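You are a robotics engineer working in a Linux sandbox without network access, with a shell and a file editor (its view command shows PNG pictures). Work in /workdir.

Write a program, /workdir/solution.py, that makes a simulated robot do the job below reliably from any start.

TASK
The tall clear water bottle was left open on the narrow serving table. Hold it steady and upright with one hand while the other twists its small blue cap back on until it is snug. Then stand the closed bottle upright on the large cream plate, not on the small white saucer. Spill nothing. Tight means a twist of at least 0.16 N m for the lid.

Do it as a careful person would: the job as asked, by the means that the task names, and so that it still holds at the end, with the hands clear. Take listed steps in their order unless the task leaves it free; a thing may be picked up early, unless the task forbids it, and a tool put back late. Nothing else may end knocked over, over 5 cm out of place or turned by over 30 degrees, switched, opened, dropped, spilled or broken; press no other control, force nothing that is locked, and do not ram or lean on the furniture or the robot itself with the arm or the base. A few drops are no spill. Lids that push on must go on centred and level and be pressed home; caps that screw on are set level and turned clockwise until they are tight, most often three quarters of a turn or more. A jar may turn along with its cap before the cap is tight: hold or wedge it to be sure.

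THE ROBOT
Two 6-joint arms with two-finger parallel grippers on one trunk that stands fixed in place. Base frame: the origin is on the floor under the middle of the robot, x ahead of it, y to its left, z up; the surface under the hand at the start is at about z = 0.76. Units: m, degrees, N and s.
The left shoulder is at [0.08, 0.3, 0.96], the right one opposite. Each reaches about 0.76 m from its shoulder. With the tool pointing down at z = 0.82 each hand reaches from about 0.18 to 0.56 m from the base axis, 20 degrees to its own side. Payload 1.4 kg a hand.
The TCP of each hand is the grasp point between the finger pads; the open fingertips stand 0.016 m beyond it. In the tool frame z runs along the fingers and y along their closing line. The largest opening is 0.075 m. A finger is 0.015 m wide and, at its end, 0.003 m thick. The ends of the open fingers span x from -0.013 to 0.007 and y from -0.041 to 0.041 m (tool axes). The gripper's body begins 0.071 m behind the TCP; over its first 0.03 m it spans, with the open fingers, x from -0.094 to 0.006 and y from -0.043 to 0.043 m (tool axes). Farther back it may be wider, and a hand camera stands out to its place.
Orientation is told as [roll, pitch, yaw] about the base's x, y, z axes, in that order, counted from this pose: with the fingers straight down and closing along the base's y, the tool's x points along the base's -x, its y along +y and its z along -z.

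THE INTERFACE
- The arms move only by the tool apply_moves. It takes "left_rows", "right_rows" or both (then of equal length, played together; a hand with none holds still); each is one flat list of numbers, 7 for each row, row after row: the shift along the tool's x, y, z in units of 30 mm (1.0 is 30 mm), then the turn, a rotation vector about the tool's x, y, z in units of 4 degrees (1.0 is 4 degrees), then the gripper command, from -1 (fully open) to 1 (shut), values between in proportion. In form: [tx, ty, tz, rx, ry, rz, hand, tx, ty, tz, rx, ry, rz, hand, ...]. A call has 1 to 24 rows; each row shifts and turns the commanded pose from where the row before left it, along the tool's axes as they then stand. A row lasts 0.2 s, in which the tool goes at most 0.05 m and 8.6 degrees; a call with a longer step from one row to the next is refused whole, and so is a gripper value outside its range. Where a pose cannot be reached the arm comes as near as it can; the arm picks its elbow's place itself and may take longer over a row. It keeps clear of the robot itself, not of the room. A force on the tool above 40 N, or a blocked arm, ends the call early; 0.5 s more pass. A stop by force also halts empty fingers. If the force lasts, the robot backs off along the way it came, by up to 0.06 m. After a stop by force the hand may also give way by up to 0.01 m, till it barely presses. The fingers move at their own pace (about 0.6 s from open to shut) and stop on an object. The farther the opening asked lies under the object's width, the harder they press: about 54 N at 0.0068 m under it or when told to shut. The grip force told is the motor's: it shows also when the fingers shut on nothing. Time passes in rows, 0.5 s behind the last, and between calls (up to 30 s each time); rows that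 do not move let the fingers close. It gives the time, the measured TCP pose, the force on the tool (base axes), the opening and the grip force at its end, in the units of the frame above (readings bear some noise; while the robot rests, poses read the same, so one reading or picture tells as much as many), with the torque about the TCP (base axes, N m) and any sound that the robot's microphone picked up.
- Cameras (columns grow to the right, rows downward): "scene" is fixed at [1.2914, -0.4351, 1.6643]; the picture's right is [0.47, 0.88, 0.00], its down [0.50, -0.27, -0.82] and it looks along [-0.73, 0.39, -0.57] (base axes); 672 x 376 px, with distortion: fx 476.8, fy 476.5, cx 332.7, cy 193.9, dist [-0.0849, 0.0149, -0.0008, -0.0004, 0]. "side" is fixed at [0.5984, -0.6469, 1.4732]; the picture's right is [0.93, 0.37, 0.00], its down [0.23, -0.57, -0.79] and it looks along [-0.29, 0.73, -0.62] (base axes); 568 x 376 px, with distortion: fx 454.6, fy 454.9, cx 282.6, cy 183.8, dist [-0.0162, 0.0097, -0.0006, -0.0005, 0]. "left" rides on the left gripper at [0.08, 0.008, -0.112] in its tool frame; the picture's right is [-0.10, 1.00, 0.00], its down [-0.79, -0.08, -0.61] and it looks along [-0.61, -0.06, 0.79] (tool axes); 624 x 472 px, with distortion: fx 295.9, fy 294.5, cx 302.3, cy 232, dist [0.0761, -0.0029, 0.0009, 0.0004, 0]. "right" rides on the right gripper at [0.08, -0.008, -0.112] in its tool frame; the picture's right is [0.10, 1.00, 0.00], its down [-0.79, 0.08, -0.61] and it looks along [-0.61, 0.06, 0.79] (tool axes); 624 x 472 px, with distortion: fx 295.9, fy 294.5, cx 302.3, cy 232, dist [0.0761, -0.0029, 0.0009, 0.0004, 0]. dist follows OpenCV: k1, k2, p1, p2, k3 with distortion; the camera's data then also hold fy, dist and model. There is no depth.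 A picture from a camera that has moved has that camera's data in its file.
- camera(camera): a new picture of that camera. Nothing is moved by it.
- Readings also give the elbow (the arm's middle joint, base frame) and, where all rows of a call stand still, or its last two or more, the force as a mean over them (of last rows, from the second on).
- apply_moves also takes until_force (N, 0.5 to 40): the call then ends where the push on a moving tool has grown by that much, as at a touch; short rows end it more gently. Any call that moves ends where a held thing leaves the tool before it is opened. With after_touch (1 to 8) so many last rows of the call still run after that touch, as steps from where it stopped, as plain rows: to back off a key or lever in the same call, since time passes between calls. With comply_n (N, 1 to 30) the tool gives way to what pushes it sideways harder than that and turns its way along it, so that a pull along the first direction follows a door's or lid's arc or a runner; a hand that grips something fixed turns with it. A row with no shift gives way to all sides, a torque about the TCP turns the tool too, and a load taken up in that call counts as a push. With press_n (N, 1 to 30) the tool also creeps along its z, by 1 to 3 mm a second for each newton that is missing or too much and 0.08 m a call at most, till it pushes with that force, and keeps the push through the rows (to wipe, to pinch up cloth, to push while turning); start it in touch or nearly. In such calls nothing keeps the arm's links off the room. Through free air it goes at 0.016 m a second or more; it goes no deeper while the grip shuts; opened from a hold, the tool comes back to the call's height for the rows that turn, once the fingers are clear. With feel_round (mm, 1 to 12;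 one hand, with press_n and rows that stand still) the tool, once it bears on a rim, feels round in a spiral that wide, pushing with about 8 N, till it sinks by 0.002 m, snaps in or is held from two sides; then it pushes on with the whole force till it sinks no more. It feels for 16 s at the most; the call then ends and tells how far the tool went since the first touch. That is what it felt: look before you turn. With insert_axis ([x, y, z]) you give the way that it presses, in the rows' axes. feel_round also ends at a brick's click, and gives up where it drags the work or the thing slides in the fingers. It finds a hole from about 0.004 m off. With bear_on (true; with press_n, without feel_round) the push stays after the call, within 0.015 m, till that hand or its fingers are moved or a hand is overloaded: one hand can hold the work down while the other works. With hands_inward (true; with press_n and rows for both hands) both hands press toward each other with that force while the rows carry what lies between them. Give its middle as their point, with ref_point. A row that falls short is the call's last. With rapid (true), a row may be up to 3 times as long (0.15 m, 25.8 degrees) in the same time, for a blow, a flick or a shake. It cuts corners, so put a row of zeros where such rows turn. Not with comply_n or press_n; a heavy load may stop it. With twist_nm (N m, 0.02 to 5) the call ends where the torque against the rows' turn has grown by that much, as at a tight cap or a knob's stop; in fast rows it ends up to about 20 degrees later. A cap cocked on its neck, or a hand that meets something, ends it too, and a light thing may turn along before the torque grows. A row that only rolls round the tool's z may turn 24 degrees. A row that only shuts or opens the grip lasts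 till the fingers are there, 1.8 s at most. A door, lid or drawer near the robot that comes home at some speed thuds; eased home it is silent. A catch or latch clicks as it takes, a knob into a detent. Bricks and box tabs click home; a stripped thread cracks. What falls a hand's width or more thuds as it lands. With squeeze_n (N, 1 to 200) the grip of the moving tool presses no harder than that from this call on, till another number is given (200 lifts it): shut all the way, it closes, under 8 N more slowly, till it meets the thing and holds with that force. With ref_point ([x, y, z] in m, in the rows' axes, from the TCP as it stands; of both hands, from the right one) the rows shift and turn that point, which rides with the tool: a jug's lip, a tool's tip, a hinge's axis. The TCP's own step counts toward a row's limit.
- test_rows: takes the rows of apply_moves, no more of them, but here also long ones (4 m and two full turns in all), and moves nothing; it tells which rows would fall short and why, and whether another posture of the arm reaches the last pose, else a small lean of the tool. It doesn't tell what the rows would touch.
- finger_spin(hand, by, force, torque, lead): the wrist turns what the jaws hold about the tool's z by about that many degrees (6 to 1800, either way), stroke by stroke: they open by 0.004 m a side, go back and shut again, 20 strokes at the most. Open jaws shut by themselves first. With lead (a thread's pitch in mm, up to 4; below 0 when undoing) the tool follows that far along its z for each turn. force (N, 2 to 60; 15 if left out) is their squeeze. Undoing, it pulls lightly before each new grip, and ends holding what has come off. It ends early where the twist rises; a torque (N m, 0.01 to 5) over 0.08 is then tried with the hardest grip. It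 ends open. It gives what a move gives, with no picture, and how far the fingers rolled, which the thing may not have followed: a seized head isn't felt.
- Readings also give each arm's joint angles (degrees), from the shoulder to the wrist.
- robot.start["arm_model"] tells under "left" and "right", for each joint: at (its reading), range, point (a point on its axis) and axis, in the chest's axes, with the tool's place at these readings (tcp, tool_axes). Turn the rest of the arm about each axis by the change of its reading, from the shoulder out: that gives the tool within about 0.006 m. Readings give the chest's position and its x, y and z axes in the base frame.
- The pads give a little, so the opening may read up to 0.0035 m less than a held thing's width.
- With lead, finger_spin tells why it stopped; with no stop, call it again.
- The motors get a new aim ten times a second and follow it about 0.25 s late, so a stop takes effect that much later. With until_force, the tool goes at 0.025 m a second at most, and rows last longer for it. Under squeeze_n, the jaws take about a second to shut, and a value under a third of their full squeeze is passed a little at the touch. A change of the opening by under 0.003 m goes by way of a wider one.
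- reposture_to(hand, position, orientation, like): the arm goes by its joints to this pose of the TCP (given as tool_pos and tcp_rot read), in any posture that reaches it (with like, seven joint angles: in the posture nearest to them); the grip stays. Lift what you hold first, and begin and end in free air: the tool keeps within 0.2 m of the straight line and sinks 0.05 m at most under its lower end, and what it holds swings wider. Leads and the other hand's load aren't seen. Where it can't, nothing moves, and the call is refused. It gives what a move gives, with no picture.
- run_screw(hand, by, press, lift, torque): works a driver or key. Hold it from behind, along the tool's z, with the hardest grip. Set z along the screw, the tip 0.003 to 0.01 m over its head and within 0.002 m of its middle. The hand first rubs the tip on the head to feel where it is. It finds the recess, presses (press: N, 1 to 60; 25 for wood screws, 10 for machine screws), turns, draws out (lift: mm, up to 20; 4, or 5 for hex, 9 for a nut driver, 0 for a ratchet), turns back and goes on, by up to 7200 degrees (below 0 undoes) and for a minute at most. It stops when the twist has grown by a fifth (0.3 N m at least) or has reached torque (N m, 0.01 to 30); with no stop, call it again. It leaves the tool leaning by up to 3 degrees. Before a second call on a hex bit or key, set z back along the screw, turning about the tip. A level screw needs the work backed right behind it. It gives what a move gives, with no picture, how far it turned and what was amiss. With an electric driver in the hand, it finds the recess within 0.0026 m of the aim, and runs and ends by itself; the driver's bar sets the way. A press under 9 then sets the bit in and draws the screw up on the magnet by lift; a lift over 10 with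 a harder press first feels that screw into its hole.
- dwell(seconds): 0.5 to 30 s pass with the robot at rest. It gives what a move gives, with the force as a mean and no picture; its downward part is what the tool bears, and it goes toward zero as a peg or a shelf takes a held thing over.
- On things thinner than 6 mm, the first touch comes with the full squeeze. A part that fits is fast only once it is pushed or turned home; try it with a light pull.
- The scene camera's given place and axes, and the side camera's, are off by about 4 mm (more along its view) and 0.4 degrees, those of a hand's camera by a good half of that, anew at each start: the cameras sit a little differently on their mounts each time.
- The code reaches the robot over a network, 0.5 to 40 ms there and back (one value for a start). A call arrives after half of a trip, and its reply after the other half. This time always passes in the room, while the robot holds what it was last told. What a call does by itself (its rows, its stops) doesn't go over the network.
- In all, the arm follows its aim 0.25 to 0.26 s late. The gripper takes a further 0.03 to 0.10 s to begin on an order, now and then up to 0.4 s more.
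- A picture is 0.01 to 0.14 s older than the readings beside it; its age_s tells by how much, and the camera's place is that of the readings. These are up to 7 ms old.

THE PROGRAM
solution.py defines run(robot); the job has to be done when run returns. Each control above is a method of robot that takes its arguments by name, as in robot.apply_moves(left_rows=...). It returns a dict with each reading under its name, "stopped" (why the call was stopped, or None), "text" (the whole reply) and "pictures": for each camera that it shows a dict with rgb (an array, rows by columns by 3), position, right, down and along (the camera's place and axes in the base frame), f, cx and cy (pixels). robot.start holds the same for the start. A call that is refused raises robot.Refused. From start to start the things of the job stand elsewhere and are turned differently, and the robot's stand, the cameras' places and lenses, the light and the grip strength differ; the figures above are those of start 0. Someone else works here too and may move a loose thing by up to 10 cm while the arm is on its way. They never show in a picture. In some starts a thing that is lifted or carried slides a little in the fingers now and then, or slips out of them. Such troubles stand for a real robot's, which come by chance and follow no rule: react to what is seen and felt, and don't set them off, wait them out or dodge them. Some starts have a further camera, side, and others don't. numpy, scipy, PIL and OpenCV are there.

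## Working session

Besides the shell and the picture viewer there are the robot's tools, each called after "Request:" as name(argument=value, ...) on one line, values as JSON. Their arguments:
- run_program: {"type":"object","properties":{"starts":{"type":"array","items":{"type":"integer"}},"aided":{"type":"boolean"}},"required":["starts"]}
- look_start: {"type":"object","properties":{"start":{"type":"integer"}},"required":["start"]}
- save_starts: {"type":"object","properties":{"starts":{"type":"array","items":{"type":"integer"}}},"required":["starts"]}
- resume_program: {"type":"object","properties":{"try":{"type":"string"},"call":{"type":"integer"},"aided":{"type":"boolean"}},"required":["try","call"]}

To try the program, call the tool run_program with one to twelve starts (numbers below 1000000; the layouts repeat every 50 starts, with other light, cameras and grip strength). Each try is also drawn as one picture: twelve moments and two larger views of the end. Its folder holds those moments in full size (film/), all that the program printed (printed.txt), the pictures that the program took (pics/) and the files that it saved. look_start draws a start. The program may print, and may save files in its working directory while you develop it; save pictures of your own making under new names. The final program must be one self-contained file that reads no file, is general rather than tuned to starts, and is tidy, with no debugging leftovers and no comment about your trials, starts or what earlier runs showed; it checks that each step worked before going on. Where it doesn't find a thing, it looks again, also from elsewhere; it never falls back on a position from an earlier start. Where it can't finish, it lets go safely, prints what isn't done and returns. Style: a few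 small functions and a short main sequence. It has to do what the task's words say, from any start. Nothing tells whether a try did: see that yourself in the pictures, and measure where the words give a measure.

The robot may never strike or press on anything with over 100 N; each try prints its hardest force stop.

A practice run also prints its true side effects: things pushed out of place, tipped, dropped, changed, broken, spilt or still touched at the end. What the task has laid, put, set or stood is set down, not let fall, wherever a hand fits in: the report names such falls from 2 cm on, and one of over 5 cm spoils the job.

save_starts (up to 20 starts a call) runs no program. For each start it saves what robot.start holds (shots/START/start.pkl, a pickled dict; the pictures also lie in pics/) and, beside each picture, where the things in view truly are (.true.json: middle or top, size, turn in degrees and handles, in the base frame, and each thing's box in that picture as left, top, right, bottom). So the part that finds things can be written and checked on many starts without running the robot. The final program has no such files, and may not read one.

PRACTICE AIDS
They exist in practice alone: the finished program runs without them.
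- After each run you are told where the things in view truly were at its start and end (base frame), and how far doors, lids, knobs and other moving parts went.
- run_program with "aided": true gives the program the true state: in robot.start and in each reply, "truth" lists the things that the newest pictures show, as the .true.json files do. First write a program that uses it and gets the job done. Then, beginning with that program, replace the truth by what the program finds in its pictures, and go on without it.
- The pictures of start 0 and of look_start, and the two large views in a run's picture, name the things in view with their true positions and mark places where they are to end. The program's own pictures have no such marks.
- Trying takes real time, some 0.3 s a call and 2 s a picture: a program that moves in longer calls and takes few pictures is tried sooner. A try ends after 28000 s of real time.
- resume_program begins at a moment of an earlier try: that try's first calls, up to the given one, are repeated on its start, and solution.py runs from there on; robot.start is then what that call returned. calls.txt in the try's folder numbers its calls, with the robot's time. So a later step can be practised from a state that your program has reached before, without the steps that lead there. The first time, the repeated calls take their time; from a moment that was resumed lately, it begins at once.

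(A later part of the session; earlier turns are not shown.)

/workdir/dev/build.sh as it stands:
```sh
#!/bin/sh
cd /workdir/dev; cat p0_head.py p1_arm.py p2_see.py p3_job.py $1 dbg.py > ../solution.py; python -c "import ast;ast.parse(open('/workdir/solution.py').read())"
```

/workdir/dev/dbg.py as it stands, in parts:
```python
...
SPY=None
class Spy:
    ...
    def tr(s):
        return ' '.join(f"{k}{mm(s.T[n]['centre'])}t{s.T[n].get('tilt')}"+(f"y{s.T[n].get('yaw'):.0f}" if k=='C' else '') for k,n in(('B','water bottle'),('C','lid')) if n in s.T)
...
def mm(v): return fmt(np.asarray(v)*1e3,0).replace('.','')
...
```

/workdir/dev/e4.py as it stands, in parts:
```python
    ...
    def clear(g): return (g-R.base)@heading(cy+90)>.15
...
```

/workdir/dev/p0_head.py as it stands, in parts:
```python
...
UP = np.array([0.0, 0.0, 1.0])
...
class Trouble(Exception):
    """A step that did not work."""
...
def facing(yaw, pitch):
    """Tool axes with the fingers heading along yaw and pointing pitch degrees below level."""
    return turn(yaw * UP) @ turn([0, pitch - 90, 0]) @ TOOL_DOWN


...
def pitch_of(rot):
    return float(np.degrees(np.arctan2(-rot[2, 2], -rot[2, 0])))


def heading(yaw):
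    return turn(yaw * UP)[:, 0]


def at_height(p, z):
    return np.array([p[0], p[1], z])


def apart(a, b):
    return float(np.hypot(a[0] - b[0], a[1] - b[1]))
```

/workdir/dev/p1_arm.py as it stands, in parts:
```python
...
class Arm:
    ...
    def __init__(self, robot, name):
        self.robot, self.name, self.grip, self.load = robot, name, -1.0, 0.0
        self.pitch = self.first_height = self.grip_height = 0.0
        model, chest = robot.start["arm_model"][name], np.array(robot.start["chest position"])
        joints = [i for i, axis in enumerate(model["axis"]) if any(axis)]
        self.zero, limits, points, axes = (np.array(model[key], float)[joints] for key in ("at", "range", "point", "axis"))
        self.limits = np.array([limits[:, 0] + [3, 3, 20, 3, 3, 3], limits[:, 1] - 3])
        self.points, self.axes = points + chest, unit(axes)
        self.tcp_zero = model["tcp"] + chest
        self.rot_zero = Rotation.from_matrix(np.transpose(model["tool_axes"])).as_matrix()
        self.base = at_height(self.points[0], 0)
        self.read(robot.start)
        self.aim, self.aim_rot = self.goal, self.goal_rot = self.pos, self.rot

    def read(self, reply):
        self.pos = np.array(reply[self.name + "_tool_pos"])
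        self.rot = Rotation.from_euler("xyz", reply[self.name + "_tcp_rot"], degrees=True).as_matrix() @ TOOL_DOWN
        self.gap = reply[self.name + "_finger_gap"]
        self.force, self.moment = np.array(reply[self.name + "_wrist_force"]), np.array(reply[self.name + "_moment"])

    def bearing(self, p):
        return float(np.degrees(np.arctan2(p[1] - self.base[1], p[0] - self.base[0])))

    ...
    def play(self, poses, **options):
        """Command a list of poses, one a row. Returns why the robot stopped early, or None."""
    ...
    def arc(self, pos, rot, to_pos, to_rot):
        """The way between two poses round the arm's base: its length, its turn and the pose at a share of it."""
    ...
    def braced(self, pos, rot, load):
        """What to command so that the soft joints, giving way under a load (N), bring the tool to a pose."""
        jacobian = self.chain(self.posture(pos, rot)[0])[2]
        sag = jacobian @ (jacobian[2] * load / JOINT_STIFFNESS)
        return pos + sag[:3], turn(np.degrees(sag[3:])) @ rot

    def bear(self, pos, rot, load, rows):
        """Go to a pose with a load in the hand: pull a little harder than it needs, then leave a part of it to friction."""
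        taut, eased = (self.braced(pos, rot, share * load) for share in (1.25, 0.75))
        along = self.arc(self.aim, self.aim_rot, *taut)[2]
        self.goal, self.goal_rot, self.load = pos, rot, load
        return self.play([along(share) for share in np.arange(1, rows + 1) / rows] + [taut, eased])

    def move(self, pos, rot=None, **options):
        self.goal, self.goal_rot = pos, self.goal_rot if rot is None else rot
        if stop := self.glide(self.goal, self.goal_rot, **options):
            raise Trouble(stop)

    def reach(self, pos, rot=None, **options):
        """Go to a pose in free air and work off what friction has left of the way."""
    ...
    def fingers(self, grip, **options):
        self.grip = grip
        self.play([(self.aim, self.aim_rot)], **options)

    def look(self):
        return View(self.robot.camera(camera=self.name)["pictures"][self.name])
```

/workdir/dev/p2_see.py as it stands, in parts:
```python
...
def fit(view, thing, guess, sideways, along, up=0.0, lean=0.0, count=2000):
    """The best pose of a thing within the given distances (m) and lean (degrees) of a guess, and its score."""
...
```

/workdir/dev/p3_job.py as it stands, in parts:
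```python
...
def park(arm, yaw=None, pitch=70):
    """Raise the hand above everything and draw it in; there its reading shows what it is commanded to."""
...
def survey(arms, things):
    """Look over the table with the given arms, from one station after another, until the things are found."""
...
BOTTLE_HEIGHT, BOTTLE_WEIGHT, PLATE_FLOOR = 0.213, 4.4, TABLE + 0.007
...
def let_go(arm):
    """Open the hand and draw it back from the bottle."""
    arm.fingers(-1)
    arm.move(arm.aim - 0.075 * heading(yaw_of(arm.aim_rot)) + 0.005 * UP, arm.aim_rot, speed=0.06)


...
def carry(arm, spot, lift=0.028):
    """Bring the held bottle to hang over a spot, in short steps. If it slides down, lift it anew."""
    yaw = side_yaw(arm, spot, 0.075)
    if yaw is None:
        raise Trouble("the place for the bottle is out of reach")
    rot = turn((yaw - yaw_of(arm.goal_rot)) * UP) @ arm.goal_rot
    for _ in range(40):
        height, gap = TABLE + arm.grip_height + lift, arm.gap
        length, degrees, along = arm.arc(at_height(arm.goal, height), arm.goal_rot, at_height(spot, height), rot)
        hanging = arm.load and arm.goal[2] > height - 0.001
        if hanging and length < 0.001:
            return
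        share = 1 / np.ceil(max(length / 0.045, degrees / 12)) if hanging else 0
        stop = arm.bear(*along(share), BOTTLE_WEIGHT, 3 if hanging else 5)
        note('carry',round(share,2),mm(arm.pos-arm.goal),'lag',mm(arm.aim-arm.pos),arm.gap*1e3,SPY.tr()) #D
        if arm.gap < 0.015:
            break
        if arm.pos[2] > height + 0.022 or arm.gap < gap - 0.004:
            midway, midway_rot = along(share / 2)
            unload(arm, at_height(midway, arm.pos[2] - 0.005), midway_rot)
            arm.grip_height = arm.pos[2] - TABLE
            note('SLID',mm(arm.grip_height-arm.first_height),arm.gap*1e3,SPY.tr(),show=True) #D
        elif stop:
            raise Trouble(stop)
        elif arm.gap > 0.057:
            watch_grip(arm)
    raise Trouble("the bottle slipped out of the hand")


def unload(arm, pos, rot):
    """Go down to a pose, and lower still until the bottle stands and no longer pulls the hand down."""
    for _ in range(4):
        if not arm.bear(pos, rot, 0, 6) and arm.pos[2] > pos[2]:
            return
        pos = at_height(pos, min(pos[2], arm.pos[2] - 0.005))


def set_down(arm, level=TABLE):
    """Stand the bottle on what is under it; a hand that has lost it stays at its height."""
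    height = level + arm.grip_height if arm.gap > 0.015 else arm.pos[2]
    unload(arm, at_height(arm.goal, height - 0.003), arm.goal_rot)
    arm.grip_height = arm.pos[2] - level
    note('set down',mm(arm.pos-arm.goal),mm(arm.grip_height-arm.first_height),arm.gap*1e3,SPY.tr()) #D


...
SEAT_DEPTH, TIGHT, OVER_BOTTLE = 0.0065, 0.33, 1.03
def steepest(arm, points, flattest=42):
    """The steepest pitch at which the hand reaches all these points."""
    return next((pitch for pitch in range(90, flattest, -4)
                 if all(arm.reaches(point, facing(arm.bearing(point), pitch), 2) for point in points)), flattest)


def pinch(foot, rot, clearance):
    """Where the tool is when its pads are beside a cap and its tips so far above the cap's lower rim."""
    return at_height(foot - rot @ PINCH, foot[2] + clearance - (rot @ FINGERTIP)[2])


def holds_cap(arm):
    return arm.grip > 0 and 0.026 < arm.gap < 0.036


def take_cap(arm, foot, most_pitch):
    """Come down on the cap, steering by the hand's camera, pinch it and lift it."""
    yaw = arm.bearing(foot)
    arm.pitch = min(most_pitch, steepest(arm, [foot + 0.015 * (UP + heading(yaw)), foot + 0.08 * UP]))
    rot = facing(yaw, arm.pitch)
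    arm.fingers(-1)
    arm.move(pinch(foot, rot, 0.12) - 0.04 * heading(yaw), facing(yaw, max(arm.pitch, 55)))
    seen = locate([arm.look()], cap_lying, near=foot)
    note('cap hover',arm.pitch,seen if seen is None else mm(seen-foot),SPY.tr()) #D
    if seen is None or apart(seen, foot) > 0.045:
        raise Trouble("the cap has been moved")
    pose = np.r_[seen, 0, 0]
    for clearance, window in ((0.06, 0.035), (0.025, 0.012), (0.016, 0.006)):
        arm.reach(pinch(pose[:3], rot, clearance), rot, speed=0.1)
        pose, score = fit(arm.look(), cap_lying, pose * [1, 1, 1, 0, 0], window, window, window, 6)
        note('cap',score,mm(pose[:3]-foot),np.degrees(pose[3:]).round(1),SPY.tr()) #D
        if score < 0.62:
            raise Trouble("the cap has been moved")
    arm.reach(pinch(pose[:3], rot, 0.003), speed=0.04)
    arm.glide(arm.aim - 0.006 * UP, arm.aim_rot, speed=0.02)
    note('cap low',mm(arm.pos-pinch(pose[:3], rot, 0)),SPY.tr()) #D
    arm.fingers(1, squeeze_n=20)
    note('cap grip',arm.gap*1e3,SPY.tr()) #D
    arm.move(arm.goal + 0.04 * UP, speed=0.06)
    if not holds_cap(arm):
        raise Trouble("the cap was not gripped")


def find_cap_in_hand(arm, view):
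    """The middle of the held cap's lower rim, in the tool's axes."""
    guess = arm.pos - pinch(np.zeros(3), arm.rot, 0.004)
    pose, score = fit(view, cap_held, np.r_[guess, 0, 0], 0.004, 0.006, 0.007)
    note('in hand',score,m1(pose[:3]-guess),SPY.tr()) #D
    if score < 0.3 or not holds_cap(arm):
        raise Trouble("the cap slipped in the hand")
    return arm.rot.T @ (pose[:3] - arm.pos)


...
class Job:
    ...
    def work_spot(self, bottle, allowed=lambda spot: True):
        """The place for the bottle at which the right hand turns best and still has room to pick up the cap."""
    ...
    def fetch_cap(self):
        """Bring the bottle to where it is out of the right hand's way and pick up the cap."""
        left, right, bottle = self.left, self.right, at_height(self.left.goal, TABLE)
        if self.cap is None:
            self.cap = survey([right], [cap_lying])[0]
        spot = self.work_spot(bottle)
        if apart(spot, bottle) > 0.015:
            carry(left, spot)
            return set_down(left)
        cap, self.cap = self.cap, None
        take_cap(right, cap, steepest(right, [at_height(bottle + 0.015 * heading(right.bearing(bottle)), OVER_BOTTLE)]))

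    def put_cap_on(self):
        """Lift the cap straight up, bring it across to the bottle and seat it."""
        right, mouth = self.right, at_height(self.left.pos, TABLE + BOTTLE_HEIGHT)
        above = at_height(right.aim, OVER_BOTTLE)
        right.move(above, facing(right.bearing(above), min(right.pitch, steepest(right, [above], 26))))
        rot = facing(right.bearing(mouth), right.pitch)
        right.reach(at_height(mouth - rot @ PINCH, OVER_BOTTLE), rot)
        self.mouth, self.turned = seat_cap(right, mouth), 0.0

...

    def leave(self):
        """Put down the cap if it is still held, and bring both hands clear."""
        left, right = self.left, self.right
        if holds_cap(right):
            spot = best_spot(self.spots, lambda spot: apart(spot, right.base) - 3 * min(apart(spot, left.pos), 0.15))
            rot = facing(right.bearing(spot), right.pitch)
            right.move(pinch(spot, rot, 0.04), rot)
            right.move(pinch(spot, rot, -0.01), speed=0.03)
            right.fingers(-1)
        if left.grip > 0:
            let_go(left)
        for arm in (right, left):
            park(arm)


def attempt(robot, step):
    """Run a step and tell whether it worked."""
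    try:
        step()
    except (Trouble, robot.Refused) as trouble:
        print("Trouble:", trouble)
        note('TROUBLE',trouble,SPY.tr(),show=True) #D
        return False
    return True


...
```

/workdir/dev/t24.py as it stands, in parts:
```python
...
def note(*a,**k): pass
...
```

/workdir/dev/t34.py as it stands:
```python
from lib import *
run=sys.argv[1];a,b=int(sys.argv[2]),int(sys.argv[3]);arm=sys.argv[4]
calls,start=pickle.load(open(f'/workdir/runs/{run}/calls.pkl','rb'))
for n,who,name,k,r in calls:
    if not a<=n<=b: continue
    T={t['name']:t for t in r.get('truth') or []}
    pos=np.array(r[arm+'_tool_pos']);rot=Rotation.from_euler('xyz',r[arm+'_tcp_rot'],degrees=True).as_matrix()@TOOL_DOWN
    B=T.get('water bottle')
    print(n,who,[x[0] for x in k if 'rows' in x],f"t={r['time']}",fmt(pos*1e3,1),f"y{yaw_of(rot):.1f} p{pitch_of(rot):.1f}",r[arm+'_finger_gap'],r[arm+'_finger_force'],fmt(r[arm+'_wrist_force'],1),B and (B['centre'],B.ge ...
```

```bash
cd /workdir/dev; mkdir -p bak3; cp p?_*.py bak3/; python - <<'E'
s=open('p1_arm.py').read()
a=s.index('    def bear(self'); b=s.index('    def move(self')
s=s[:a]+'''    def bear(self, poses, load):
        """Go through poses with a load in the hand: pull a little harder than it needs, then leave a part of it to friction."""
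        rows = [(self.aim, self.aim_rot)]
        for pos, rot in poses:
            length, _, along = self.arc(*rows[-1], *self.braced(pos, rot, 1.25 * load))
            rows += [along(share) for share in np.linspace(0, 1, int(length / 0.035) + 4)[1:]]
        self.goal, self.goal_rot, self.load = pos, rot, load
        return self.play(rows[1:] + [rows[-1], self.braced(pos, rot, 0.75 * load)])

'''+s[b:]
s=s.replace("self.pitch = self.first_height = self.grip_height = 0.0","self.first_height, self.grip_height, self.pitch, self.picked_at = 0.0, 0.0, 90, None")
open('p1_arm.py','w').write(s)

s=open('p3_job.py').read()
s=s.replace('''        share = 1 / np.ceil(max(length / 0.045, degrees / 12)) if hanging else 0
        stop = arm.bear(*along(share), BOTTLE_WEIGHT, 3 if hanging else 5)
''','''        share = 1 / np.ceil(max(length / 0.045, degrees / 12, 1))
        stop = arm.bear([along(share)] if hanging else [along(0), along(share)], BOTTLE_WEIGHT)
''')
s=s.replace("if not arm.bear(pos, rot, 0, 6) and","if not arm.bear([(pos, rot)], 0) and")
a=s.index('def take_cap'); b=s.index('    arm.reach(pinch(pose[:3], rot, 0.003), speed=0.04)')
s=s[:a]+'''def find_cap(arm, guess, sideways, up):
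    pose, score = fit(arm.look(), cap_lying, np.r_[guess, 0, 0], sideways, sideways, up, 6, count=int(1500 + 70000 * sideways))
    note('cap',score,mm(pose[:3]-guess),np.degrees(pose[3:]).round(1),round(pitch_of(arm.rot)),SPY.tr()) #D
    if score < 0.6:
        raise Trouble("the cap is not where it was seen")
    return pose[:3]


def take_cap(arm, place, most_pitch, slack):
    """Come down on the cap, if it lies within the slack of its place, steering by the hand's camera; pinch and lift it."""
    way = heading(yaw := arm.bearing(place))
    above = place + 0.13 * UP - 0.04 * way
    arm.fingers(-1)
    arm.move(above, facing(yaw, min(most_pitch + 12, steepest(arm, [above]))))
    foot = find_cap(arm, place, 0.08, 0.04)
    if apart(foot, place) > slack:
        raise Trouble("the cap has been moved")
    arm.pitch = min(most_pitch, steepest(arm, [foot + 0.015 * (UP + way), foot + 0.06 * UP]))
    note('cap hover',arm.pitch) #D
    rot = facing(arm.bearing(foot), arm.pitch)
    arm.move(pinch(foot, rot, 0.055) - 0.015 * way, rot, speed=0.1)
    foot = find_cap(arm, foot, 0.03, 0.03)
    for clearance, window in ((0.025, 0.012), (0.016, 0.006)):
        arm.reach(pinch(foot, rot, clearance), speed=0.1)
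        foot = find_cap(arm, foot, window, window)
'''+s[b:].replace("pinch(pose[:3], rot,","pinch(foot, rot,")
s=s.replace('''    arm.fingers(1, squeeze_n=20)
    note('cap grip',''','''    arm.picked_at = arm.aim, arm.aim_rot
    arm.fingers(1, squeeze_n=20)
    note('cap grip',''')
s=s.replace('''def find_cap_in_hand''','''def put_cap_back(arm):
    """Lay the held cap down where it was picked up."""
    pos, rot = arm.picked_at
    arm.move(at_height(pos, OVER_BOTTLE), rot)
    arm.reach(pos + 0.04 * UP)
    arm.move(pos, speed=0.03)
    arm.fingers(-1)


def find_cap_in_hand''')
a=s.index('        if self.cap is None:\n            self.cap = survey'); b=s.index('    def put_cap_on')
s=s[:a]+'''        slack = 0.04
        if self.cap is None:
            self.cap, slack = survey([right], [cap_lying])[0], 0.08
        spot = self.work_spot(bottle)
        if apart(spot, bottle) > 0.015:
            carry(left, spot)
            return set_down(left)
        cap, self.cap = self.cap, None
        take_cap(right, cap, steepest(right, [at_height(bottle + 0.015 * heading(right.bearing(bottle)), OVER_BOTTLE)]), slack)

'''+s[b:]
a=s.index('    def leave(self)'); b=s.index('def attempt')
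s=s[:a]+'''    def leave(self):
        """Let go of whatever is still held and bring both hands clear."""
        if self.left.grip > 0:
            let_go(self.left)
        park(self.left)
        if holds_cap(self.right):
            put_cap_back(self.right)
        park(self.right)


'''+s[b:]
open('p3_job.py','w').write(s)
E
./build.sh; sed -n '/^def take_cap/,/^def find_cap_in/p' p3_job.py
```

```text
def take_cap(arm, place, most_pitch, slack):
    """Come down on the cap, if it lies within the slack of its place, steering by the hand's camera; pinch and lift it."""
    way = heading(yaw := arm.bearing(place))
    above = place + 0.13 * UP - 0.04 * way
    arm.fingers(-1)
    arm.move(above, facing(yaw, min(most_pitch + 12, steepest(arm, [above]))))
    foot = find_cap(arm, place, 0.08, 0.04)
    if apart(foot, place) > slack:
        raise Trouble("the cap has been moved")
    arm.pitch = min(most_pitch, steepest(arm, [foot + 0.015 * (UP + way), foot + 0.06 * UP]))
    note('cap hover',arm.pitch) #D
    rot = facing(arm.bearing(foot), arm.pitch)
    arm.move(pinch(foot, rot, 0.055) - 0.015 * way, rot, speed=0.1)
    foot = find_cap(arm, foot, 0.03, 0.03)
    for clearance, window in ((0.025, 0.012), (0.016, 0.006)):
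        arm.reach(pinch(foot, rot, clearance), speed=0.1)
        foot = find_cap(arm, foot, window, window)
    arm.reach(pinch(foot, rot, 0.003), speed=0.04)
    arm.glide(arm.aim - 0.006 * UP, arm.aim_rot, speed=0.02)
    note('cap low',mm(arm.pos-pinch(foot, rot, 0)),SPY.tr()) #D
    arm.picked_at = arm.aim, arm.aim_rot
    arm.fingers(1, squeeze_n=20)
    note('cap grip',arm.gap*1e3,SPY.tr()) #D
    arm.move(arm.goal + 0.04 * UP, speed=0.06)
    if not holds_cap(arm):
        raise Trouble("the cap was not gripped")


def put_cap_back(arm):
    """Lay the held cap down where it was picked up."""
    pos, rot = arm.picked_at
    arm.move(at_height(pos, OVER_BOTTLE), rot)
    arm.reach(pos + 0.04 * UP)
    arm.move(pos, speed=0.03)
    arm.fingers(-1)


def find_cap_in_hand(arm, view):
```

Request:
run_program(starts=[196,213,224,217,200,201,202,203], aided=true)

```text
start 196: the program ran to its end; ended at 603 s after 321 calls; force stops 0; side effects: water bottle tipped; spilled 215 ml or g; something was spilt; picture: runs/042_start196/film.png
truly, at the start (base frame, m): water bottle middle [0.467, 0.014, 0.866], turned -110.0 degrees; side plate middle [0.124, 0.58, 0.77], turned -2.0 degrees; lid middle [0.617, 0.062, 0.766], turned -45.0 degrees; cloth napkin middle [0.759, 0.405, 0.768]; paper tissue middle [0.533, 0.69, 0.763]
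truly, at the end (base frame, m): water bottle middle [0.351, 0.133, 0.792], turned -132.0 degrees; side plate middle [0.124, 0.58, 0.77], turned -2.0 degrees
[47 p13] SLID 63 47.7 B[441,54,867]t2 C[617,62,766]t0y-45
[48 p13] TEXT bear ['stopped in row 6 (left hand): the held thing left the tool; the comman']
Trouble: the bottle slipped out of the hand
[48 p13] TROUBLE the bottle slipped out of the hand B[442,50,867]t2 C[617,62,766]t0y-45
[54 p13] RESYNC left [-1,-1,8]
Trouble: not everything was found on the table
[84 p27] TROUBLE not everything was found on the table B[351,133,792]t90 C[617,62,766]t0y-45
Trouble: not everything was found on the table
[113 p41] TROUBLE not everything was found on the table B[351,133,792]t90 C[617,62,766]t0y-45
Trouble: not everything was found on the table
[142 p55] TROUBLE not everything was found on the table B[351,133,792]t90 C[617,62,766]t0y-45
Trouble: not everything was found on the table
[171 p69] TROUBLE not everything was found on the table B[351,133,792]t90 C[617,62,766]t0y-45
Trouble: not everything was found on the table
[200 p83] TROUBLE not everything was found on the table B[351,133,792]t90 C[617,62,766]t0y-45
Trouble: not everything was found on the table
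[229 p97] TROUBLE not everything was found on the table B[351,133,792]t90 C[617,62,766]t0y-45
Trouble: not everything was found on the table
[258 p111] TROUBLE not everything was found on the table B[351,133,792]t90 C[617,62,766]t0y-45
Trouble: not everything was found on the table
[287 p125] TROUBLE not everything was found on the table B[351,133,792]t90 C[617,62,766]t0y-45
Trouble: not everything was found on the table
[316 p139] TROUBLE not everything was found on the table B[351,133,792]t90 C[617,62,766]t0y-45
[321 p141] time 603.2
Not done: the bottle is not on the plate and its cap is not tight.

start 213: the program ran to its end; ended at 345 s after 262 calls; force stops 0; side effects: none; picture: runs/042_start213/film.png
truly, at the start (base frame, m): water bottle middle [0.29, 0.161, 0.866], turned 62.0 degrees; side plate middle [0.041, 0.595, 0.77], turned -178.0 degrees; lid middle [0.52, 0.088, 0.766], turned -45.0 degrees; cloth napkin middle [0.724, 0.369, 0.768]; paper tissue middle [0.498, 0.655, 0.763]
truly, at the end (base frame, m): water bottle middle [0.038, 0.593, 0.873], turned -118.0 degrees; side plate middle [0.041, 0.595, 0.77], turned -178.0 degrees; lid middle [0.038, 0.593, 0.976], turned -91.0 degrees
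[47 p15] watch 0.49 6.5 0.0 true 0.2
[141 p34] SEATED after 6 want [0.5,0.0] B[409,151,867]t0 C[410,151,973]t0y-29
[207 p46] stroke True 18.5 [np.float64(-0.11), np.float64(0.31), np.float64(0.27), np.float64(0.32), np.float64(0.39)] 30.9 B[409,149,867]t1 C[410,147,970]t1y62
[209 p46] turned 271.68
[244 p63] watch 0.79 8.1 0.0 true 9.6
[255 p68] end 0.87 [0.700,-0.000] [-3,-2] B[38,593,873]t0 C[38,593,976]t0y-91
[262 p70] time 345.0
Done.

start 224: the program ran to its end; ended at 376 s after 289 calls; force stops 0; side effects: none; picture: runs/042_start224/film.png
truly, at the start (base frame, m): water bottle middle [0.575, 0.04, 0.866], turned 93.0 degrees; side plate middle [0.364, 0.363, 0.77], turned 55.0 degrees; cloth napkin middle [0.724, 0.369, 0.768]; lid middle [0.669, -0.061, 0.766], turned -45.0 degrees; paper tissue middle [0.498, 0.655, 0.763]
truly, at the end (base frame, m): water bottle middle [0.37, 0.368, 0.873], turned 179.0 degrees; side plate middle [0.364, 0.363, 0.77], turned 55.0 degrees; lid middle [0.37, 0.368, 0.976], turned 156.0 degrees
[99 p24] SEATED after 2 want [-0.2,0.2] B[485,108,867]t0 C[486,108,973]t0y-22
Trouble: the bottle's neck is not where it should be
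[130 p30] TROUBLE the bottle's neck is not where it should be B[485,108,867]t0 C[486,108,972]t0y-85
[226 p46] stroke True 10.3 [np.float64(-0.21), np.float64(0.25), np.float64(0.34)] 30.8 B[487,108,867]t1 C[488,108,970]t1y74
[228 p46] turned 269.88
[231 p46] RESYNC right [-9,0,0]
Trouble: not everything was found on the table
[266 p66] TROUBLE not everything was found on the table B[363,367,899]t3 C[365,372,1002]t3y154
Traceback (most recent call last):
  File "solution.py", line 972, in run
    try: real_run(SPY)
         ~~~~~~~~^^^^^
  File "solution.py", line 920, in run
    if not attempt(robot, job.next_step()):
           ~~~~~~~^^^^^^^^^^^^^^^^^^^^^^^^
  File "solution.py", line 909, in attempt
    step()
    ~~~~^^
  File "solution.py", line 806, in hold_bottle
    spot = self.work_spot(bottle, lambda spot: spot is not bottle and side_yaw(right, spot, 0.075) is not None)
  File "solution.py", line 783, in work_spot
    return best_spot(handy + [bottle], cost, lambda spot: room(spot) > 0.1 and allowed(spot))
  File "solution.py", line 428, in best_spot
    spot = next((spot for spot in sorted(spots, key=cost) if allowed(spot)), None)
                                  ~~~~~~^^^^^^^^^^^^^^^^^
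  File "solution.py", line 779, in cost
    return (max(apart(spot, right.base), 0.36) + 0.1 * apart(spot, left.base) + 3 * max(0.14 - room(spot), 0)
                                                                                               ~~~~^^^^^^
  File "solution.py", line 776, in room
    return (spot - right.base) @ heading(right.bearing(self.cap) + 90)
                                         ~~~~~~~~~~~~~^^^^^^^^^^
  File "solution.py", line 84, in bearing
    return float(np.degrees(np.arctan2(p[1] - self.base[1], p[0] - self.base[0])))
                                       ~^^^
TypeError: 'NoneType' object is not subscriptable

start 217: the program ran to its end; ended at 229 s after 176 calls; force stops 0; side effects: none; picture: runs/042_start217/film.png
truly, at the start (base frame, m): water bottle middle [0.486, -0.031, 0.866], turned 135.0 degrees; side plate middle [0.571, 0.304, 0.77], turned -169.0 degrees; lid middle [0.58, -0.201, 0.766], turned -90.0 degrees
truly, at the end (base frame, m): water bottle middle [0.567, 0.296, 0.873], turned 166.0 degrees; side plate middle [0.571, 0.304, 0.77], turned -169.0 degrees; lid middle [0.567, 0.296, 0.976], turned 55.0 degrees
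[91 p21] SEATED after 2 want [-0.5,0.0] B[487,-31,867]t0 C[486,-31,973]t0y-71
[140 p31] stroke True 40.28 [np.float64(-0.15), np.float64(0.28), np.float64(0.3), np.float64(0.37)] 31.0 B[487,-32,867]t0 C[487,-32,970]t0y23
[142 p31] turned 265.44
[170 p44] end 0.92 [3.400,-1.100] [-4,-8] B[567,296,873]t0 C[567,296,976]t0y55
[176 p46] time 229.1
Done.

start 200: the program ran to its end; ended at 234 s after 185 calls; force stops 0; side effects: none; picture: runs/042_start200/film.png
truly, at the start (base frame, m): water bottle middle [0.449, -0.039, 0.866], turned -11.0 degrees; side plate middle [0.448, 0.275, 0.77], turned -150.0 degrees; lid middle [0.48, -0.221, 0.766], turned -90.0 degrees; cloth napkin middle [0.823, -0.251, 0.768]
truly, at the end (base frame, m): water bottle middle [0.441, 0.281, 0.873], turned 68.0 degrees; side plate middle [0.448, 0.275, 0.77], turned -150.0 degrees; lid middle [0.441, 0.281, 0.976], turned 107.0 degrees
[101 p24] SEATED after 4 want [-0.8,0.5] B[450,-40,867]t0 C[450,-40,973]t0y-67
[147 p33] stroke True 75.88 [np.float64(-0.2), np.float64(0.27), np.float64(0.37)] 30.8 B[450,-41,867]t0 C[450,-40,970]t0y28
[149 p33] turned 265.57
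[179 p47] end 0.88 [-3.000,4.500] [-7,6] B[441,281,873]t0 C[441,281,976]t0y107
[185 p49] time 233.9
Done.

start 201: the program ran to its end; ended at 361 s after 259 calls; force stops 0; side effects: none; picture: runs/042_start201/film.png
truly, at the start (base frame, m): water bottle middle [0.442, -0.275, 0.866], turned 6.0 degrees; side plate middle [0.414, 0.141, 0.77], turned 5.0 degrees; lid middle [0.438, -0.34, 0.766], turned -90.0 degrees
truly, at the end (base frame, m): water bottle middle [0.403, 0.144, 0.873], turned 45.0 degrees; side plate middle [0.414, 0.141, 0.77], turned 5.0 degrees; lid middle [0.403, 0.144, 0.976], turned 83.0 degrees
[46 p12] TEXT bear ['stopped in row 11 (left hand): the held thing left the tool; the comma']
[47 p12] SLID 80 36.2 B[441,-276,867]t0 C[438,-340,766]t0y-90
[49 p12] SLID 117 24.8 B[430,-241,867]t1 C[438,-340,766]t0y-90
[50 p12] TEXT bear ['stopped in row 9 (left hand): the held thing left the tool; the comman']
Trouble: the bottle slipped out of the hand
[50 p12] TROUBLE the bottle slipped out of the hand B[427,-237,866]t0 C[438,-340,766]t0y-90
[107 p26] TEXT bear ['stopped in row 11 (left hand): the held thing left the tool; the comma']
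[108 p26] SLID 83 33.9 B[429,-241,867]t3 C[438,-340,766]t0y-90
[110 p26] SLID 92 26.7 B[414,-200,868]t6 C[438,-340,766]t0y-90
[198 p44] SEATED after 5 want [-1.5,-0.2] B[393,-176,867]t0 C[393,-176,974]t4y-58
[228 p50] stroke True 97.57 [np.float64(-0.08), np.float64(0.3), np.float64(0.34)] 30.8 B[393,-177,867]t1 C[391,-177,970]t1y31
[230 p50] turned 271.66
[236 p52] TEXT bear ['stopped in row 11 (left hand): the held thing left the tool; the comma']
[237 p52] SLID 97 29.0 B[393,-164,868]t5 C[394,-156,971]t5y25
[253 p55] end 0.86 [-0.100,0.500] [-11,3] B[403,144,873]t0 C[403,144,976]t0y83
[259 p57] time 360.6
Done.

start 202: the program ran to its end; ended at 311 s after 236 calls; force stops 0; side effects: none; picture: runs/042_start202/film.png
truly, at the start (base frame, m): water bottle middle [0.504, -0.282, 0.866], turned 118.0 degrees; side plate middle [0.582, 0.335, 0.77], turned 47.0 degrees; lid middle [0.63, -0.293, 0.766], turned -90.0 degrees
truly, at the end (base frame, m): water bottle middle [0.596, 0.327, 0.873], turned 168.0 degrees; side plate middle [0.582, 0.335, 0.77], turned 47.0 degrees; lid middle [0.596, 0.327, 0.976], turned 64.0 degrees
[141 p36] SEATED after 7 want [-0.5,-0.2] B[511,-151,867]t0 C[511,-150,973]t1y-80
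[189 p45] stroke True 19.89 [np.float64(-0.14), np.float64(0.18), np.float64(0.33)] 31.1 B[511,-152,867]t0 C[511,-152,970]t0y15
[191 p45] turned 262.96
[230 p63] end 0.93 [-2.000,-1.500] [14,-8] B[596,327,873]t0 C[596,327,976]t0y64
[236 p65] time 311.3
Done.

start 203: the program ran to its end; ended at 288 s after 216 calls; force stops 0; side effects: none; picture: runs/042_start203/film.png
truly, at the start (base frame, m): water bottle middle [0.526, -0.334, 0.866], turned -32.0 degrees; side plate middle [0.442, 0.163, 0.77], turned 81.0 degrees; lid middle [0.48, -0.46, 0.766], turned -90.0 degrees
truly, at the end (base frame, m): water bottle middle [0.449, 0.173, 0.873], turned 60.0 degrees; side plate middle [0.442, 0.163, 0.77], turned 82.0 degrees; lid middle [0.449, 0.173, 0.976], turned 86.0 degrees
[134 p33] SEATED after 4 want [1.8,0.0] B[462,-188,867]t0 C[462,-188,974]t4y-62
[176 p41] stroke True 16.58 [np.float64(-0.12), np.float64(0.24), np.float64(0.39)] 30.9 B[459,-192,867]t2 C[457,-195,971]t2y31
[178 p41] turned 266.39
[210 p56] end 0.88 [-2.000,1.500] [7,10] B[449,173,873]t0 C[449,173,976]t0y86
[216 p58] time 287.9
Done.
```

```bash
cd /workdir/dev; python t34.py 042_start196 42 56 left | cut -c1-200; echo; python t34.py 042_start201 43 56 left | cut -c1-200; echo; python t34.py 042_start201 105 116 left | cut -c1-200; grep -E "carry|watch|grip |close" ../runs/042_start201/notes.txt | cut -c1-150; grep -E "carry|watch|grip |close" ../runs/042_start196/notes.txt | cut -c1-150
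```

```text
42 take_bottle ['l'] t=59.9 [464.2,6.1,860.7] y-35.0 p20.2 0.0751 0.1 [-1.8,2.1,1.8] ([0.476, 0.01, 0.867], 0) 
43 take_bottle ['l'] t=61.0 [465.1,6.5,861.0] y-35.0 p20.1 0.0627 43.4 [-0.9,1.4,2.2] ([0.473, 0.006, 0.867], 2) 
44 bear ['l'] t=63.9 [445.5,36.3,878.8] y-23.9 p22.1 0.0627 42.6 [2.7,-2.6,-9.2] ([0.452, 0.035, 0.883], 3) 
46 bear ['l'] t=66.5 [444.9,54.5,922.4] y-11.3 p13.7 0.0489 38.8 [1.6,-1.8,2.1] ([0.444, 0.058, 0.867], 1) 
47 bear ['l'] t=68.1 [443.1,49.3,924.4] y-16.5 p18.1 0.0477 33.8 [0.9,-0.9,-1.8] ([0.441, 0.054, 0.867], 2) 
48 bear ['l'] t=69.9 [453.0,41.9,982.7] y-17.1 p13.4 0.0138 0.1 [-0.3,0.1,2.0] ([0.442, 0.05, 0.867], 2) stopped in row 6 (left hand): the held thing left the tool; 
49 bear ['l'] t=71.7 [429.8,65.2,985.0] y-10.3 p18.5 0.0001 0.0 [1.5,-1.3,2.8] ([0.43, 0.062, 0.869], 8) 
50 let_go ['l'] t=72.8 [427.5,69.7,980.8] y-9.2 p19.4 0.0751 0.1 [1.4,0.1,1.7] ([0.432, 0.084, 0.868], 17) 
51 let_go ['l'] t=75.4 [347.5,83.6,970.7] y-10.2 p23.1 0.0751 0.0 [1.8,-2.6,-0.1] ([0.351, 0.134, 0.792], 90) 
52 park ['l'] t=76.6 [346.2,85.8,994.5] y-10.2 p23.7 0.0751 0.0 [1.2,0.1,-2.0] ([0.351, 0.134, 0.792], 90) 
53 park ['l'] t=78.4 [348.3,85.5,1035.2] y-10.0 p48.2 0.0751 0.1 [-0.6,-1.1,0.4] ([0.351, 0.134, 0.792], 90) 
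54 park ['l'] t=80.8 [310.9,300.8,1072.1] y-0.2 p72.9 0.0751 0.0 [-3.6,-1.2,-4.8] ([0.351, 0.134, 0.792], 90) 
55 park ['l'] t=81.5 [309.8,300.6,1080.0] y-0.0 p70.4 0.0751 0.1 [0.0,-1.6,-1.8] ([0.351, 0.134, 0.792], 90) 
56 park ['r'] t=82.3 [309.8,300.7,1080.0] y-0.0 p70.4 0.0751 0.2 [0.1,-1.1,-0.5] ([0.351, 0.134, 0.792], 90) 

43 take_bottle ['l'] t=65.3 [433.7,-283.6,874.0] y-56.6 p14.0 0.0749 0.0 [-4.5,7.1,0.4] ([0.445, -0.277, 0.866], 0) 
44 take_bottle ['l'] t=66.0 [434.5,-283.0,873.6] y-56.6 p14.0 0.0749 0.1 [-2.2,2.9,1.7] ([0.445, -0.277, 0.866], 0) 
45 take_bottle ['l'] t=67.2 [436.5,-282.1,874.3] y-56.3 p13.9 0.0627 36.1 [-2.6,5.5,1.7] ([0.442, -0.278, 0.867], 1) 
46 bear ['l'] t=70.6 [431.9,-267.5,952.3] y-56.4 p5.8 0.0367 35.4 [2.9,-5.6,-0.1] ([0.441, -0.275, 0.867], 0) stopped in row 11 (left hand): the held thing left the tool;
47 bear ['l'] t=72.2 [432.1,-270.1,954.1] y-56.4 p12.0 0.0362 33.3 [-0.3,1.0,-1.5] ([0.441, -0.276, 0.867], 0) 
48 bear ['l'] t=75.3 [426.4,-238.2,992.7] y-55.3 p11.5 0.0251 36.5 [5.2,-9.0,-2.0] ([0.428, -0.24, 0.867], 0) 
49 bear ['l'] t=77.2 [426.3,-244.0,991.2] y-55.6 p14.6 0.0248 36.8 [-3.1,6.2,0.5] ([0.43, -0.241, 0.867], 1) 
50 bear ['l'] t=79.6 [428.3,-239.4,1079.3] y-55.1 p4.2 0.0 32.5 [-2.0,3.6,-1.1] ([0.427, -0.237, 0.866], 0) stopped in row 9 (left hand): the held thing left the tool; 
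51 bear ['l'] t=81.2 [418.7,-222.2,1063.8] y-55.3 p15.1 0.0 32.2 [0.0,-0.7,-2.4] ([0.427, -0.237, 0.866], 0) 
52 bear ['l'] t=82.8 [418.7,-222.1,1054.9] y-55.2 p14.7 0.0 32.0 [1.8,-5.0,0.6] ([0.427, -0.237, 0.866], 0) 
53 bear ['l'] t=84.5 [418.4,-221.6,1047.8] y-55.2 p14.5 0.0 32.9 [1.3,-2.8,1.4] ([0.427, -0.237, 0.866], 0) 
54 bear ['l'] t=86.1 [419.3,-220.5,1043.5] y-55.2 p14.3 0.0 32.7 [1.1,-3.6,1.4] ([0.427, -0.237, 0.866], 0) 
55 let_go ['l'] t=87.2 [419.5,-220.4,1043.4] y-55.1 p14.3 0.0751 0.1 [1.6,-2.2,1.4] ([0.427, -0.237, 0.866], 0) 
56 let_go ['l'] t=89.8 [378.1,-160.8,1041.2] y-55.1 p15.2 0.0751 0.0 [3.9,-4.5,0.2] ([0.427, -0.237, 0.866], 0) 

105 take_bottle ['l'] t=156.5 [423.3,-244.4,874.8] y-55.7 p12.9 0.0751 0.1 [-2.1,2.8,2.7] ([0.427, -0.237, 0.866], 0) 
106 take_bottle ['l'] t=157.6 [424.3,-243.7,874.8] y-55.4 p12.9 0.0615 35.0 [0.6,-0.6,1.9] ([0.426, -0.237, 0.867], 0) 
107 bear ['l'] t=160.7 [424.2,-238.6,954.1] y-56.1 p3.5 0.0345 35.2 [-1.8,1.4,0.2] ([0.43, -0.245, 0.867], 0) stopped in row 11 (left hand): the held thing left the tool;
108 bear ['l'] t=162.4 [422.0,-234.1,957.3] y-55.6 p10.9 0.0339 31.6 [0.1,0.7,-2.1] ([0.429, -0.241, 0.867], 3) 
109 bear ['l'] t=165.5 [409.6,-193.2,969.0] y-54.3 p15.4 0.0269 35.6 [-0.6,0.8,-6.3] ([0.41, -0.194, 0.867], 2) 
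110 bear ['l'] t=167.3 [414.1,-205.3,967.0] y-54.6 p14.1 0.0267 34.4 [-2.0,3.4,1.0] ([0.414, -0.2, 0.868], 6) 
111 bear ['l'] t=170.0 [411.2,-192.3,980.6] y-54.3 p15.1 0.0266 34.8 [2.9,-5.0,-4.4] ([0.407, -0.189, 0.879], 6) 
112 bear ['l'] t=172.0 [407.8,-187.9,966.8] y-54.3 p14.0 0.0266 34.5 [0.3,-1.1,1.2] ([0.404, -0.183, 0.869], 7) 
113 let_go ['l'] t=173.2 [408.8,-188.2,968.7] y-54.1 p13.5 0.0748 0.2 [-0.1,0.3,1.1] ([0.394, -0.173, 0.866], 0) 
114 let_go ['l'] t=175.8 [366.2,-130.7,964.0] y-54.2 p14.3 0.0748 0.0 [5.1,-5.8,-2.3] ([0.394, -0.174, 0.866], 0) 
115 take_bottle ['l'] t=176.7 [366.7,-130.3,963.8] y-54.2 p14.3 0.0748 0.0 [2.4,-4.0,-1.4] ([0.394, -0.174, 0.866], 0) 
116 take_bottle ['l'] t=179.1 [326.7,-72.7,1023.1] y-54.4 p54.8 0.0748 0.0 [-2.3,3.3,-2.2] ([0.394, -0.174, 0.866], 0) 
[33 p11] close 0.85 [1,-14,20] [-2.900,2.400] B[442,-275,866]t0 C[438,-340,766]t0y-90
[37 p12] close 0.87 [-1,-15,20] [-1.800,2.100] B[442,-275,866]t0 C[438,-340,766]t0y-90
[45 p12] grip 62.7 [436,-282,874] B[442,-278,867]t1 C[438,-340,766]t0y-90
[46 p12] carry 0.33 [5,-16,50] lag [0,0,0] 36.7 B[441,-275,867]t0 C[438,-340,766]t0y-90
[48 p12] carry 0.5 [6,-10,11] lag [0,1,30] 25.1 B[428,-240,867]t0 C[438,-340,766]t0y-90
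[50 p12] carry 0.5 [10,-21,60] lag [0,0,0] 0.0 B[427,-237,866]t0 C[438,-340,766]t0y-90
[90 p24] close 0.87 [-5,-10,18] [-0.400,0.600] B[427,-237,866]t0 C[438,-340,766]t0y-90
[94 p25] close 0.84 [-4,-5,16] [0.700,-2.100] B[427,-237,866]t0 C[438,-340,766]t0y-90
[99 p26] close 0.83 [2,-15,20] [-2.200,3.100] B[427,-237,866]t0 C[438,-340,766]t0y-90
[106 p26] grip 61.5 [424,-244,875] B[426,-237,867]t0 C[438,-340,766]t0y-90
[107 p26] carry 0.5 [8,-22,51] lag [0,0,0] 34.5 B[430,-245,867]t0 C[438,-340,766]t0y-90
[109 p26] carry 1.0 [-0,-3,-16] lag [6,-5,55] 26.9 B[410,-194,867]t2 C[438,-340,766]t0y-90
[111 p26] carry 1.0 [1,-2,-14] lag [5,-6,53] 26.6 B[407,-189,879]t6 C[438,-340,766]t0y-90
[128 p31] close 0.86 [-22,7,17] [-2.000,2.200] B[394,-174,866]t0 C[438,-340,766]t0y-90
[133 p32] close 0.87 [-21,6,17] [-2.000,1.900] B[394,-174,866]t0 C[438,-340,766]t0y-90
[139 p32] grip 61.8 [388,-179,870] B[392,-175,867]t1 C[438,-340,766]t0y-90
[158 p36] cap grip 30.8 B[393,-175,867]t1 C[438,-337,767]t0y-90
[236 p52] carry 0.11 [6,-28,57] lag [0,0,0] 29.4 B[398,-168,868]t5 C[404,-160,971]t5y29
[238 p52] carry 0.12 [-0,-2,-14] lag [7,-6,50] 29.0 B[400,-117,895]t2 C[403,-116,999]t2y32
[239 p52] carry 0.14 [1,-1,-13] lag [5,-6,48] 29.0 B[412,-77,897]t2 C[415,-76,1000]t2y39
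[240 p52] carry 0.17 [1,-2,-11] lag [6,-5,43] 29.0 B[420,-40,900]t1 C[422,-38,1004]t1y46
[241 p52] carry 0.2 [2,-2,-11] lag [5,-4,42] 29.0 B[425,-3,901]t1 C[426,-1,1005]t1y53
[242 p52] carry 0.25 [2,-2,-10] lag [6,-4,38] 29.0 B[425,35,903]t1 C[426,36,1007]t1y60
[243 p52] carry 0.33 [1,-2,-8] lag [7,-3,35] 29.0 B[422,70,905]t1 C[422,71,1009]t1y67
[244 p52] carry 0.5 [2,-2,-7] lag [5,-3,32] 29.0 B[417,105,907]t1 C[417,105,1011]t1y74
[245 p52] carry 1.0 [1,-2,-6] lag [6,-2,29] 29.0 B[409,138,909]t0 C[408,139,1013]t0y81
[31 p11] close 0.75 [-17,1,6] [4.100,-2.800] B[467,14,866]t0 C[617,62,766]t0y-45
[35 p12] close 0.76 [-12,-3,7] [2.900,-1.900] B[467,14,866]t0 C[617,62,766]t0y-45
[43 p12] grip 62.7 [465,6,861] B[473,6,867]t2 C[617,62,766]t0y-45
[44 p12] carry 0.33 [-1,1,-10] lag [13,-10,38] 62.7 B[452,35,883]t3 C[617,62,766]t0y-45
[45 p13] watch 0.6 -2.6 0.0 true 1.3
[46 p13] carry 0.5 [16,-9,33] lag [-5,1,-9] 48.9 B[444,58,867]t1 C[617,62,766]t0y-45
[48 p13] carry 0.5 [29,-28,30] lag [0,0,0] 13.8 B[442,50,867]t2 C[617,62,766]t0y-45
```

View /workdir/runs/042_start196/film.png

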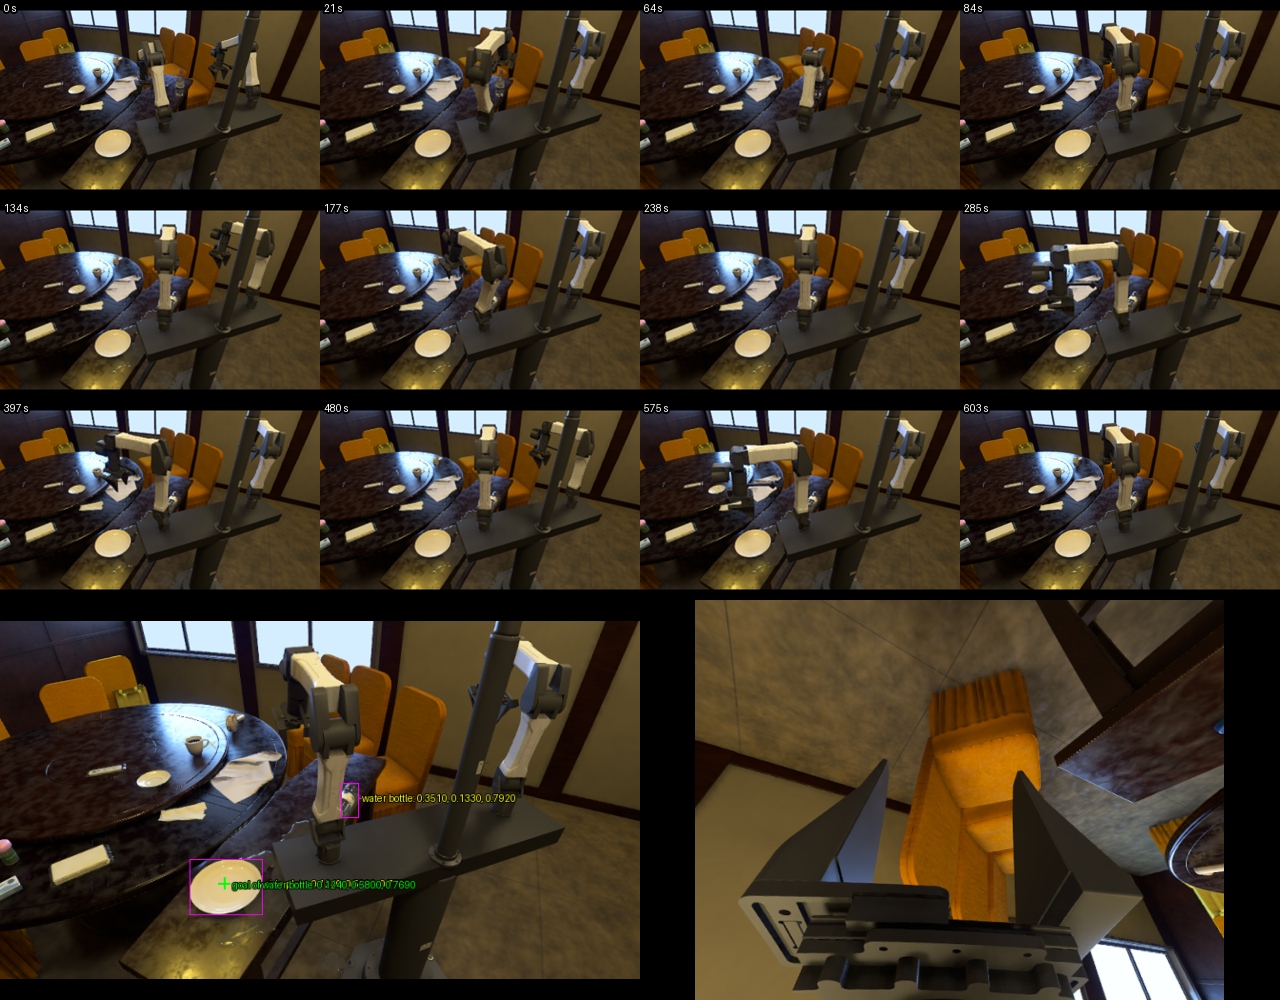

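```bash
cd /workdir/dev; cat > t44.py <<'E'
import pickle,glob,sys
import numpy as np
for d in sorted(glob.glob('../runs/0[1-9]*')):
    try: C,st=pickle.load(open(d+'/calls.pkl','rb'))
    except Exception: continue
    out=[]
    for arm in('left','right'):
      cur=None
      for n,who,name,k,r in C:
        if arm+'_rows' not in k: continue
        g=r[arm+'_finger_gap']; 
        if who=='take_bottle' and k.get('squeeze_n') and g>.055:
            cur=[arm[0],k['squeeze_n'],round(r[arm+'_finger_force']),round(g*1e3,1),'']; out.append(cur); z0=r[arm+'_tool_pos'][2]
        elif cur and k[arm+'_rows'][-1]>0:
            cur[4]+='.' if g>.057 else ('s' if g>.033 else 'n' if g>.02 else '0')
        else: cur=None
    if out: print(d[8:],' | '.join(' '.join(map(str,c)) for c in out))
E
python t44.py | cut -c1-220; grep -n "squeeze" e*.py p3_old.py | head -20
```

```text
011_start102 l 40 34 63.3 ..... | r 40 34 63.1 .....
011_start105 l 40 34 63.6 .....
011_start128 l 40 37 62.6 ..... | r 40 36 61.6 ......
011_start133 l 40 32 63.8 ..........
023_start150 l 40 32 63.5 ..
023_start151 l 40 37 63.5 ..
023_start152 l 40 34 61.6 s | l 40 34 62.0 . | r 40 34 62.3 .
023_start153 l 40 33 62.8 n | l 40 33 62.3 n | l 40 33 61.6 .... | r 40 33 62.1 .
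023_start154 l 40 34 63.2 ..
023_start155 l 40 33 63.2 ..
031_start150 l 40 33 63.6 ..........
031_start151 l 40 38 63.6 .
031_start152 l 40 34 61.3 . | r 40 34 61.9 ......
031_start153 l 40 34 63.6 snn | r 40 33 61.8 ........
031_start154 l 40 34 63.0 ................
031_start155 l 40 33 63.3 ................
039_start151 l 40 37 63.4 ...............
039_start152 l 40 34 61.3 nnnnnnnnnnnnnnnnn | r 40 34 62.2 ......
039_start153 l 40 33 63.6 .. | l 40 32 63.3 .. | l 40 33 63.8 nnnn | l 40 33 62.3 ............ | r 40 33 62.0 ......
039_start154 l 40 33 63.0 ................
039_start174 l 40 38 63.2 ..............
041_start152 l 40 35 62.5 ............... | r 40 34 62.1 ......
041_start153 l 40 34 63.4 ... | l 40 33 62.8 ............ | r 40 33 62.2 ......
041_start163 l 40 33 63.8 ................... | r 40 32 61.3 .....
041_start176 l 40 35 61.7 ............ | r 40 34 62.2 ...........
041_start194 l 40 37 62.7 ........ | r 40 36 63.1 ................
041_start196 l 40 37 61.1 .....
042_start196 l 40 43 62.7 .ss00
042_start200 l 40 32 63.4 ..........
042_start201 l 40 36 62.7 ssnn00000 | l 40 35 61.5 ssnnnn | l 40 36 61.8 nnnnnnnnnnnn
042_start202 l 40 34 61.6 ............... | r 40 34 62.1 .....
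042_start203 l 40 33 62.6 ........... | r 40 33 63.6 .....
042_start213 l 40 32 63.5 .................. | r 40 32 61.6 ....
042_start217 l 40 32 62.7 .........
042_start224 l 40 38 63.8 .............
e2.py:9:    R.still(1,1,squeeze_n=30);R.show('closed');tr(snap(robot,'right','capgrip'))
e2.py:18:    L.still(1,1,squeeze_n=30);L.show('closed');tr(snap(robot,'left','grip'))
e3.py:16:            r=R.rows([[0,0,.004,0,0,3,1]]*2+[[0]*6+[1]]*3,squeeze_n=20);R.show('turn');print('   L',fmt(r['left_moment'],2),fmt(r['left_wrist_force'],1),r['left_tool_pos']);t=[l for l in r['text'].split('\n') if not l.startswith(('left','right','chest','time'))]
e3.py:19:        R.still(1,-.3);R.rows([[0,0,0,0,0,-6,-.3]]*8);R.show('back');R.still(1,1,squeeze_n=20);R.show('regrip');tr(snap(robot,'right','regrip'))
e4.py:26:        R.fingers(1,squeeze_n=35);show(R,'neck');snap(robot,'right','neckgrip',R);tr('neckgrip')
e4.py:43:    L.fingers(1,squeeze_n=40);show(L,'grip');snap(robot,'left','bgrip',L);tr('grip')
e4.py:68:    R.fingers(1,squeeze_n=25);show(R,'capgrip');snap(robot,'right','capgrip',R);tr('capgrip')
p3_old.py:83:            arm.fingers(1, squeeze_n=40)
p3_old.py:204:    arm.fingers(1, squeeze_n=20)
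p3_old.py:331:        arm.fingers(1, squeeze_n=16)
```

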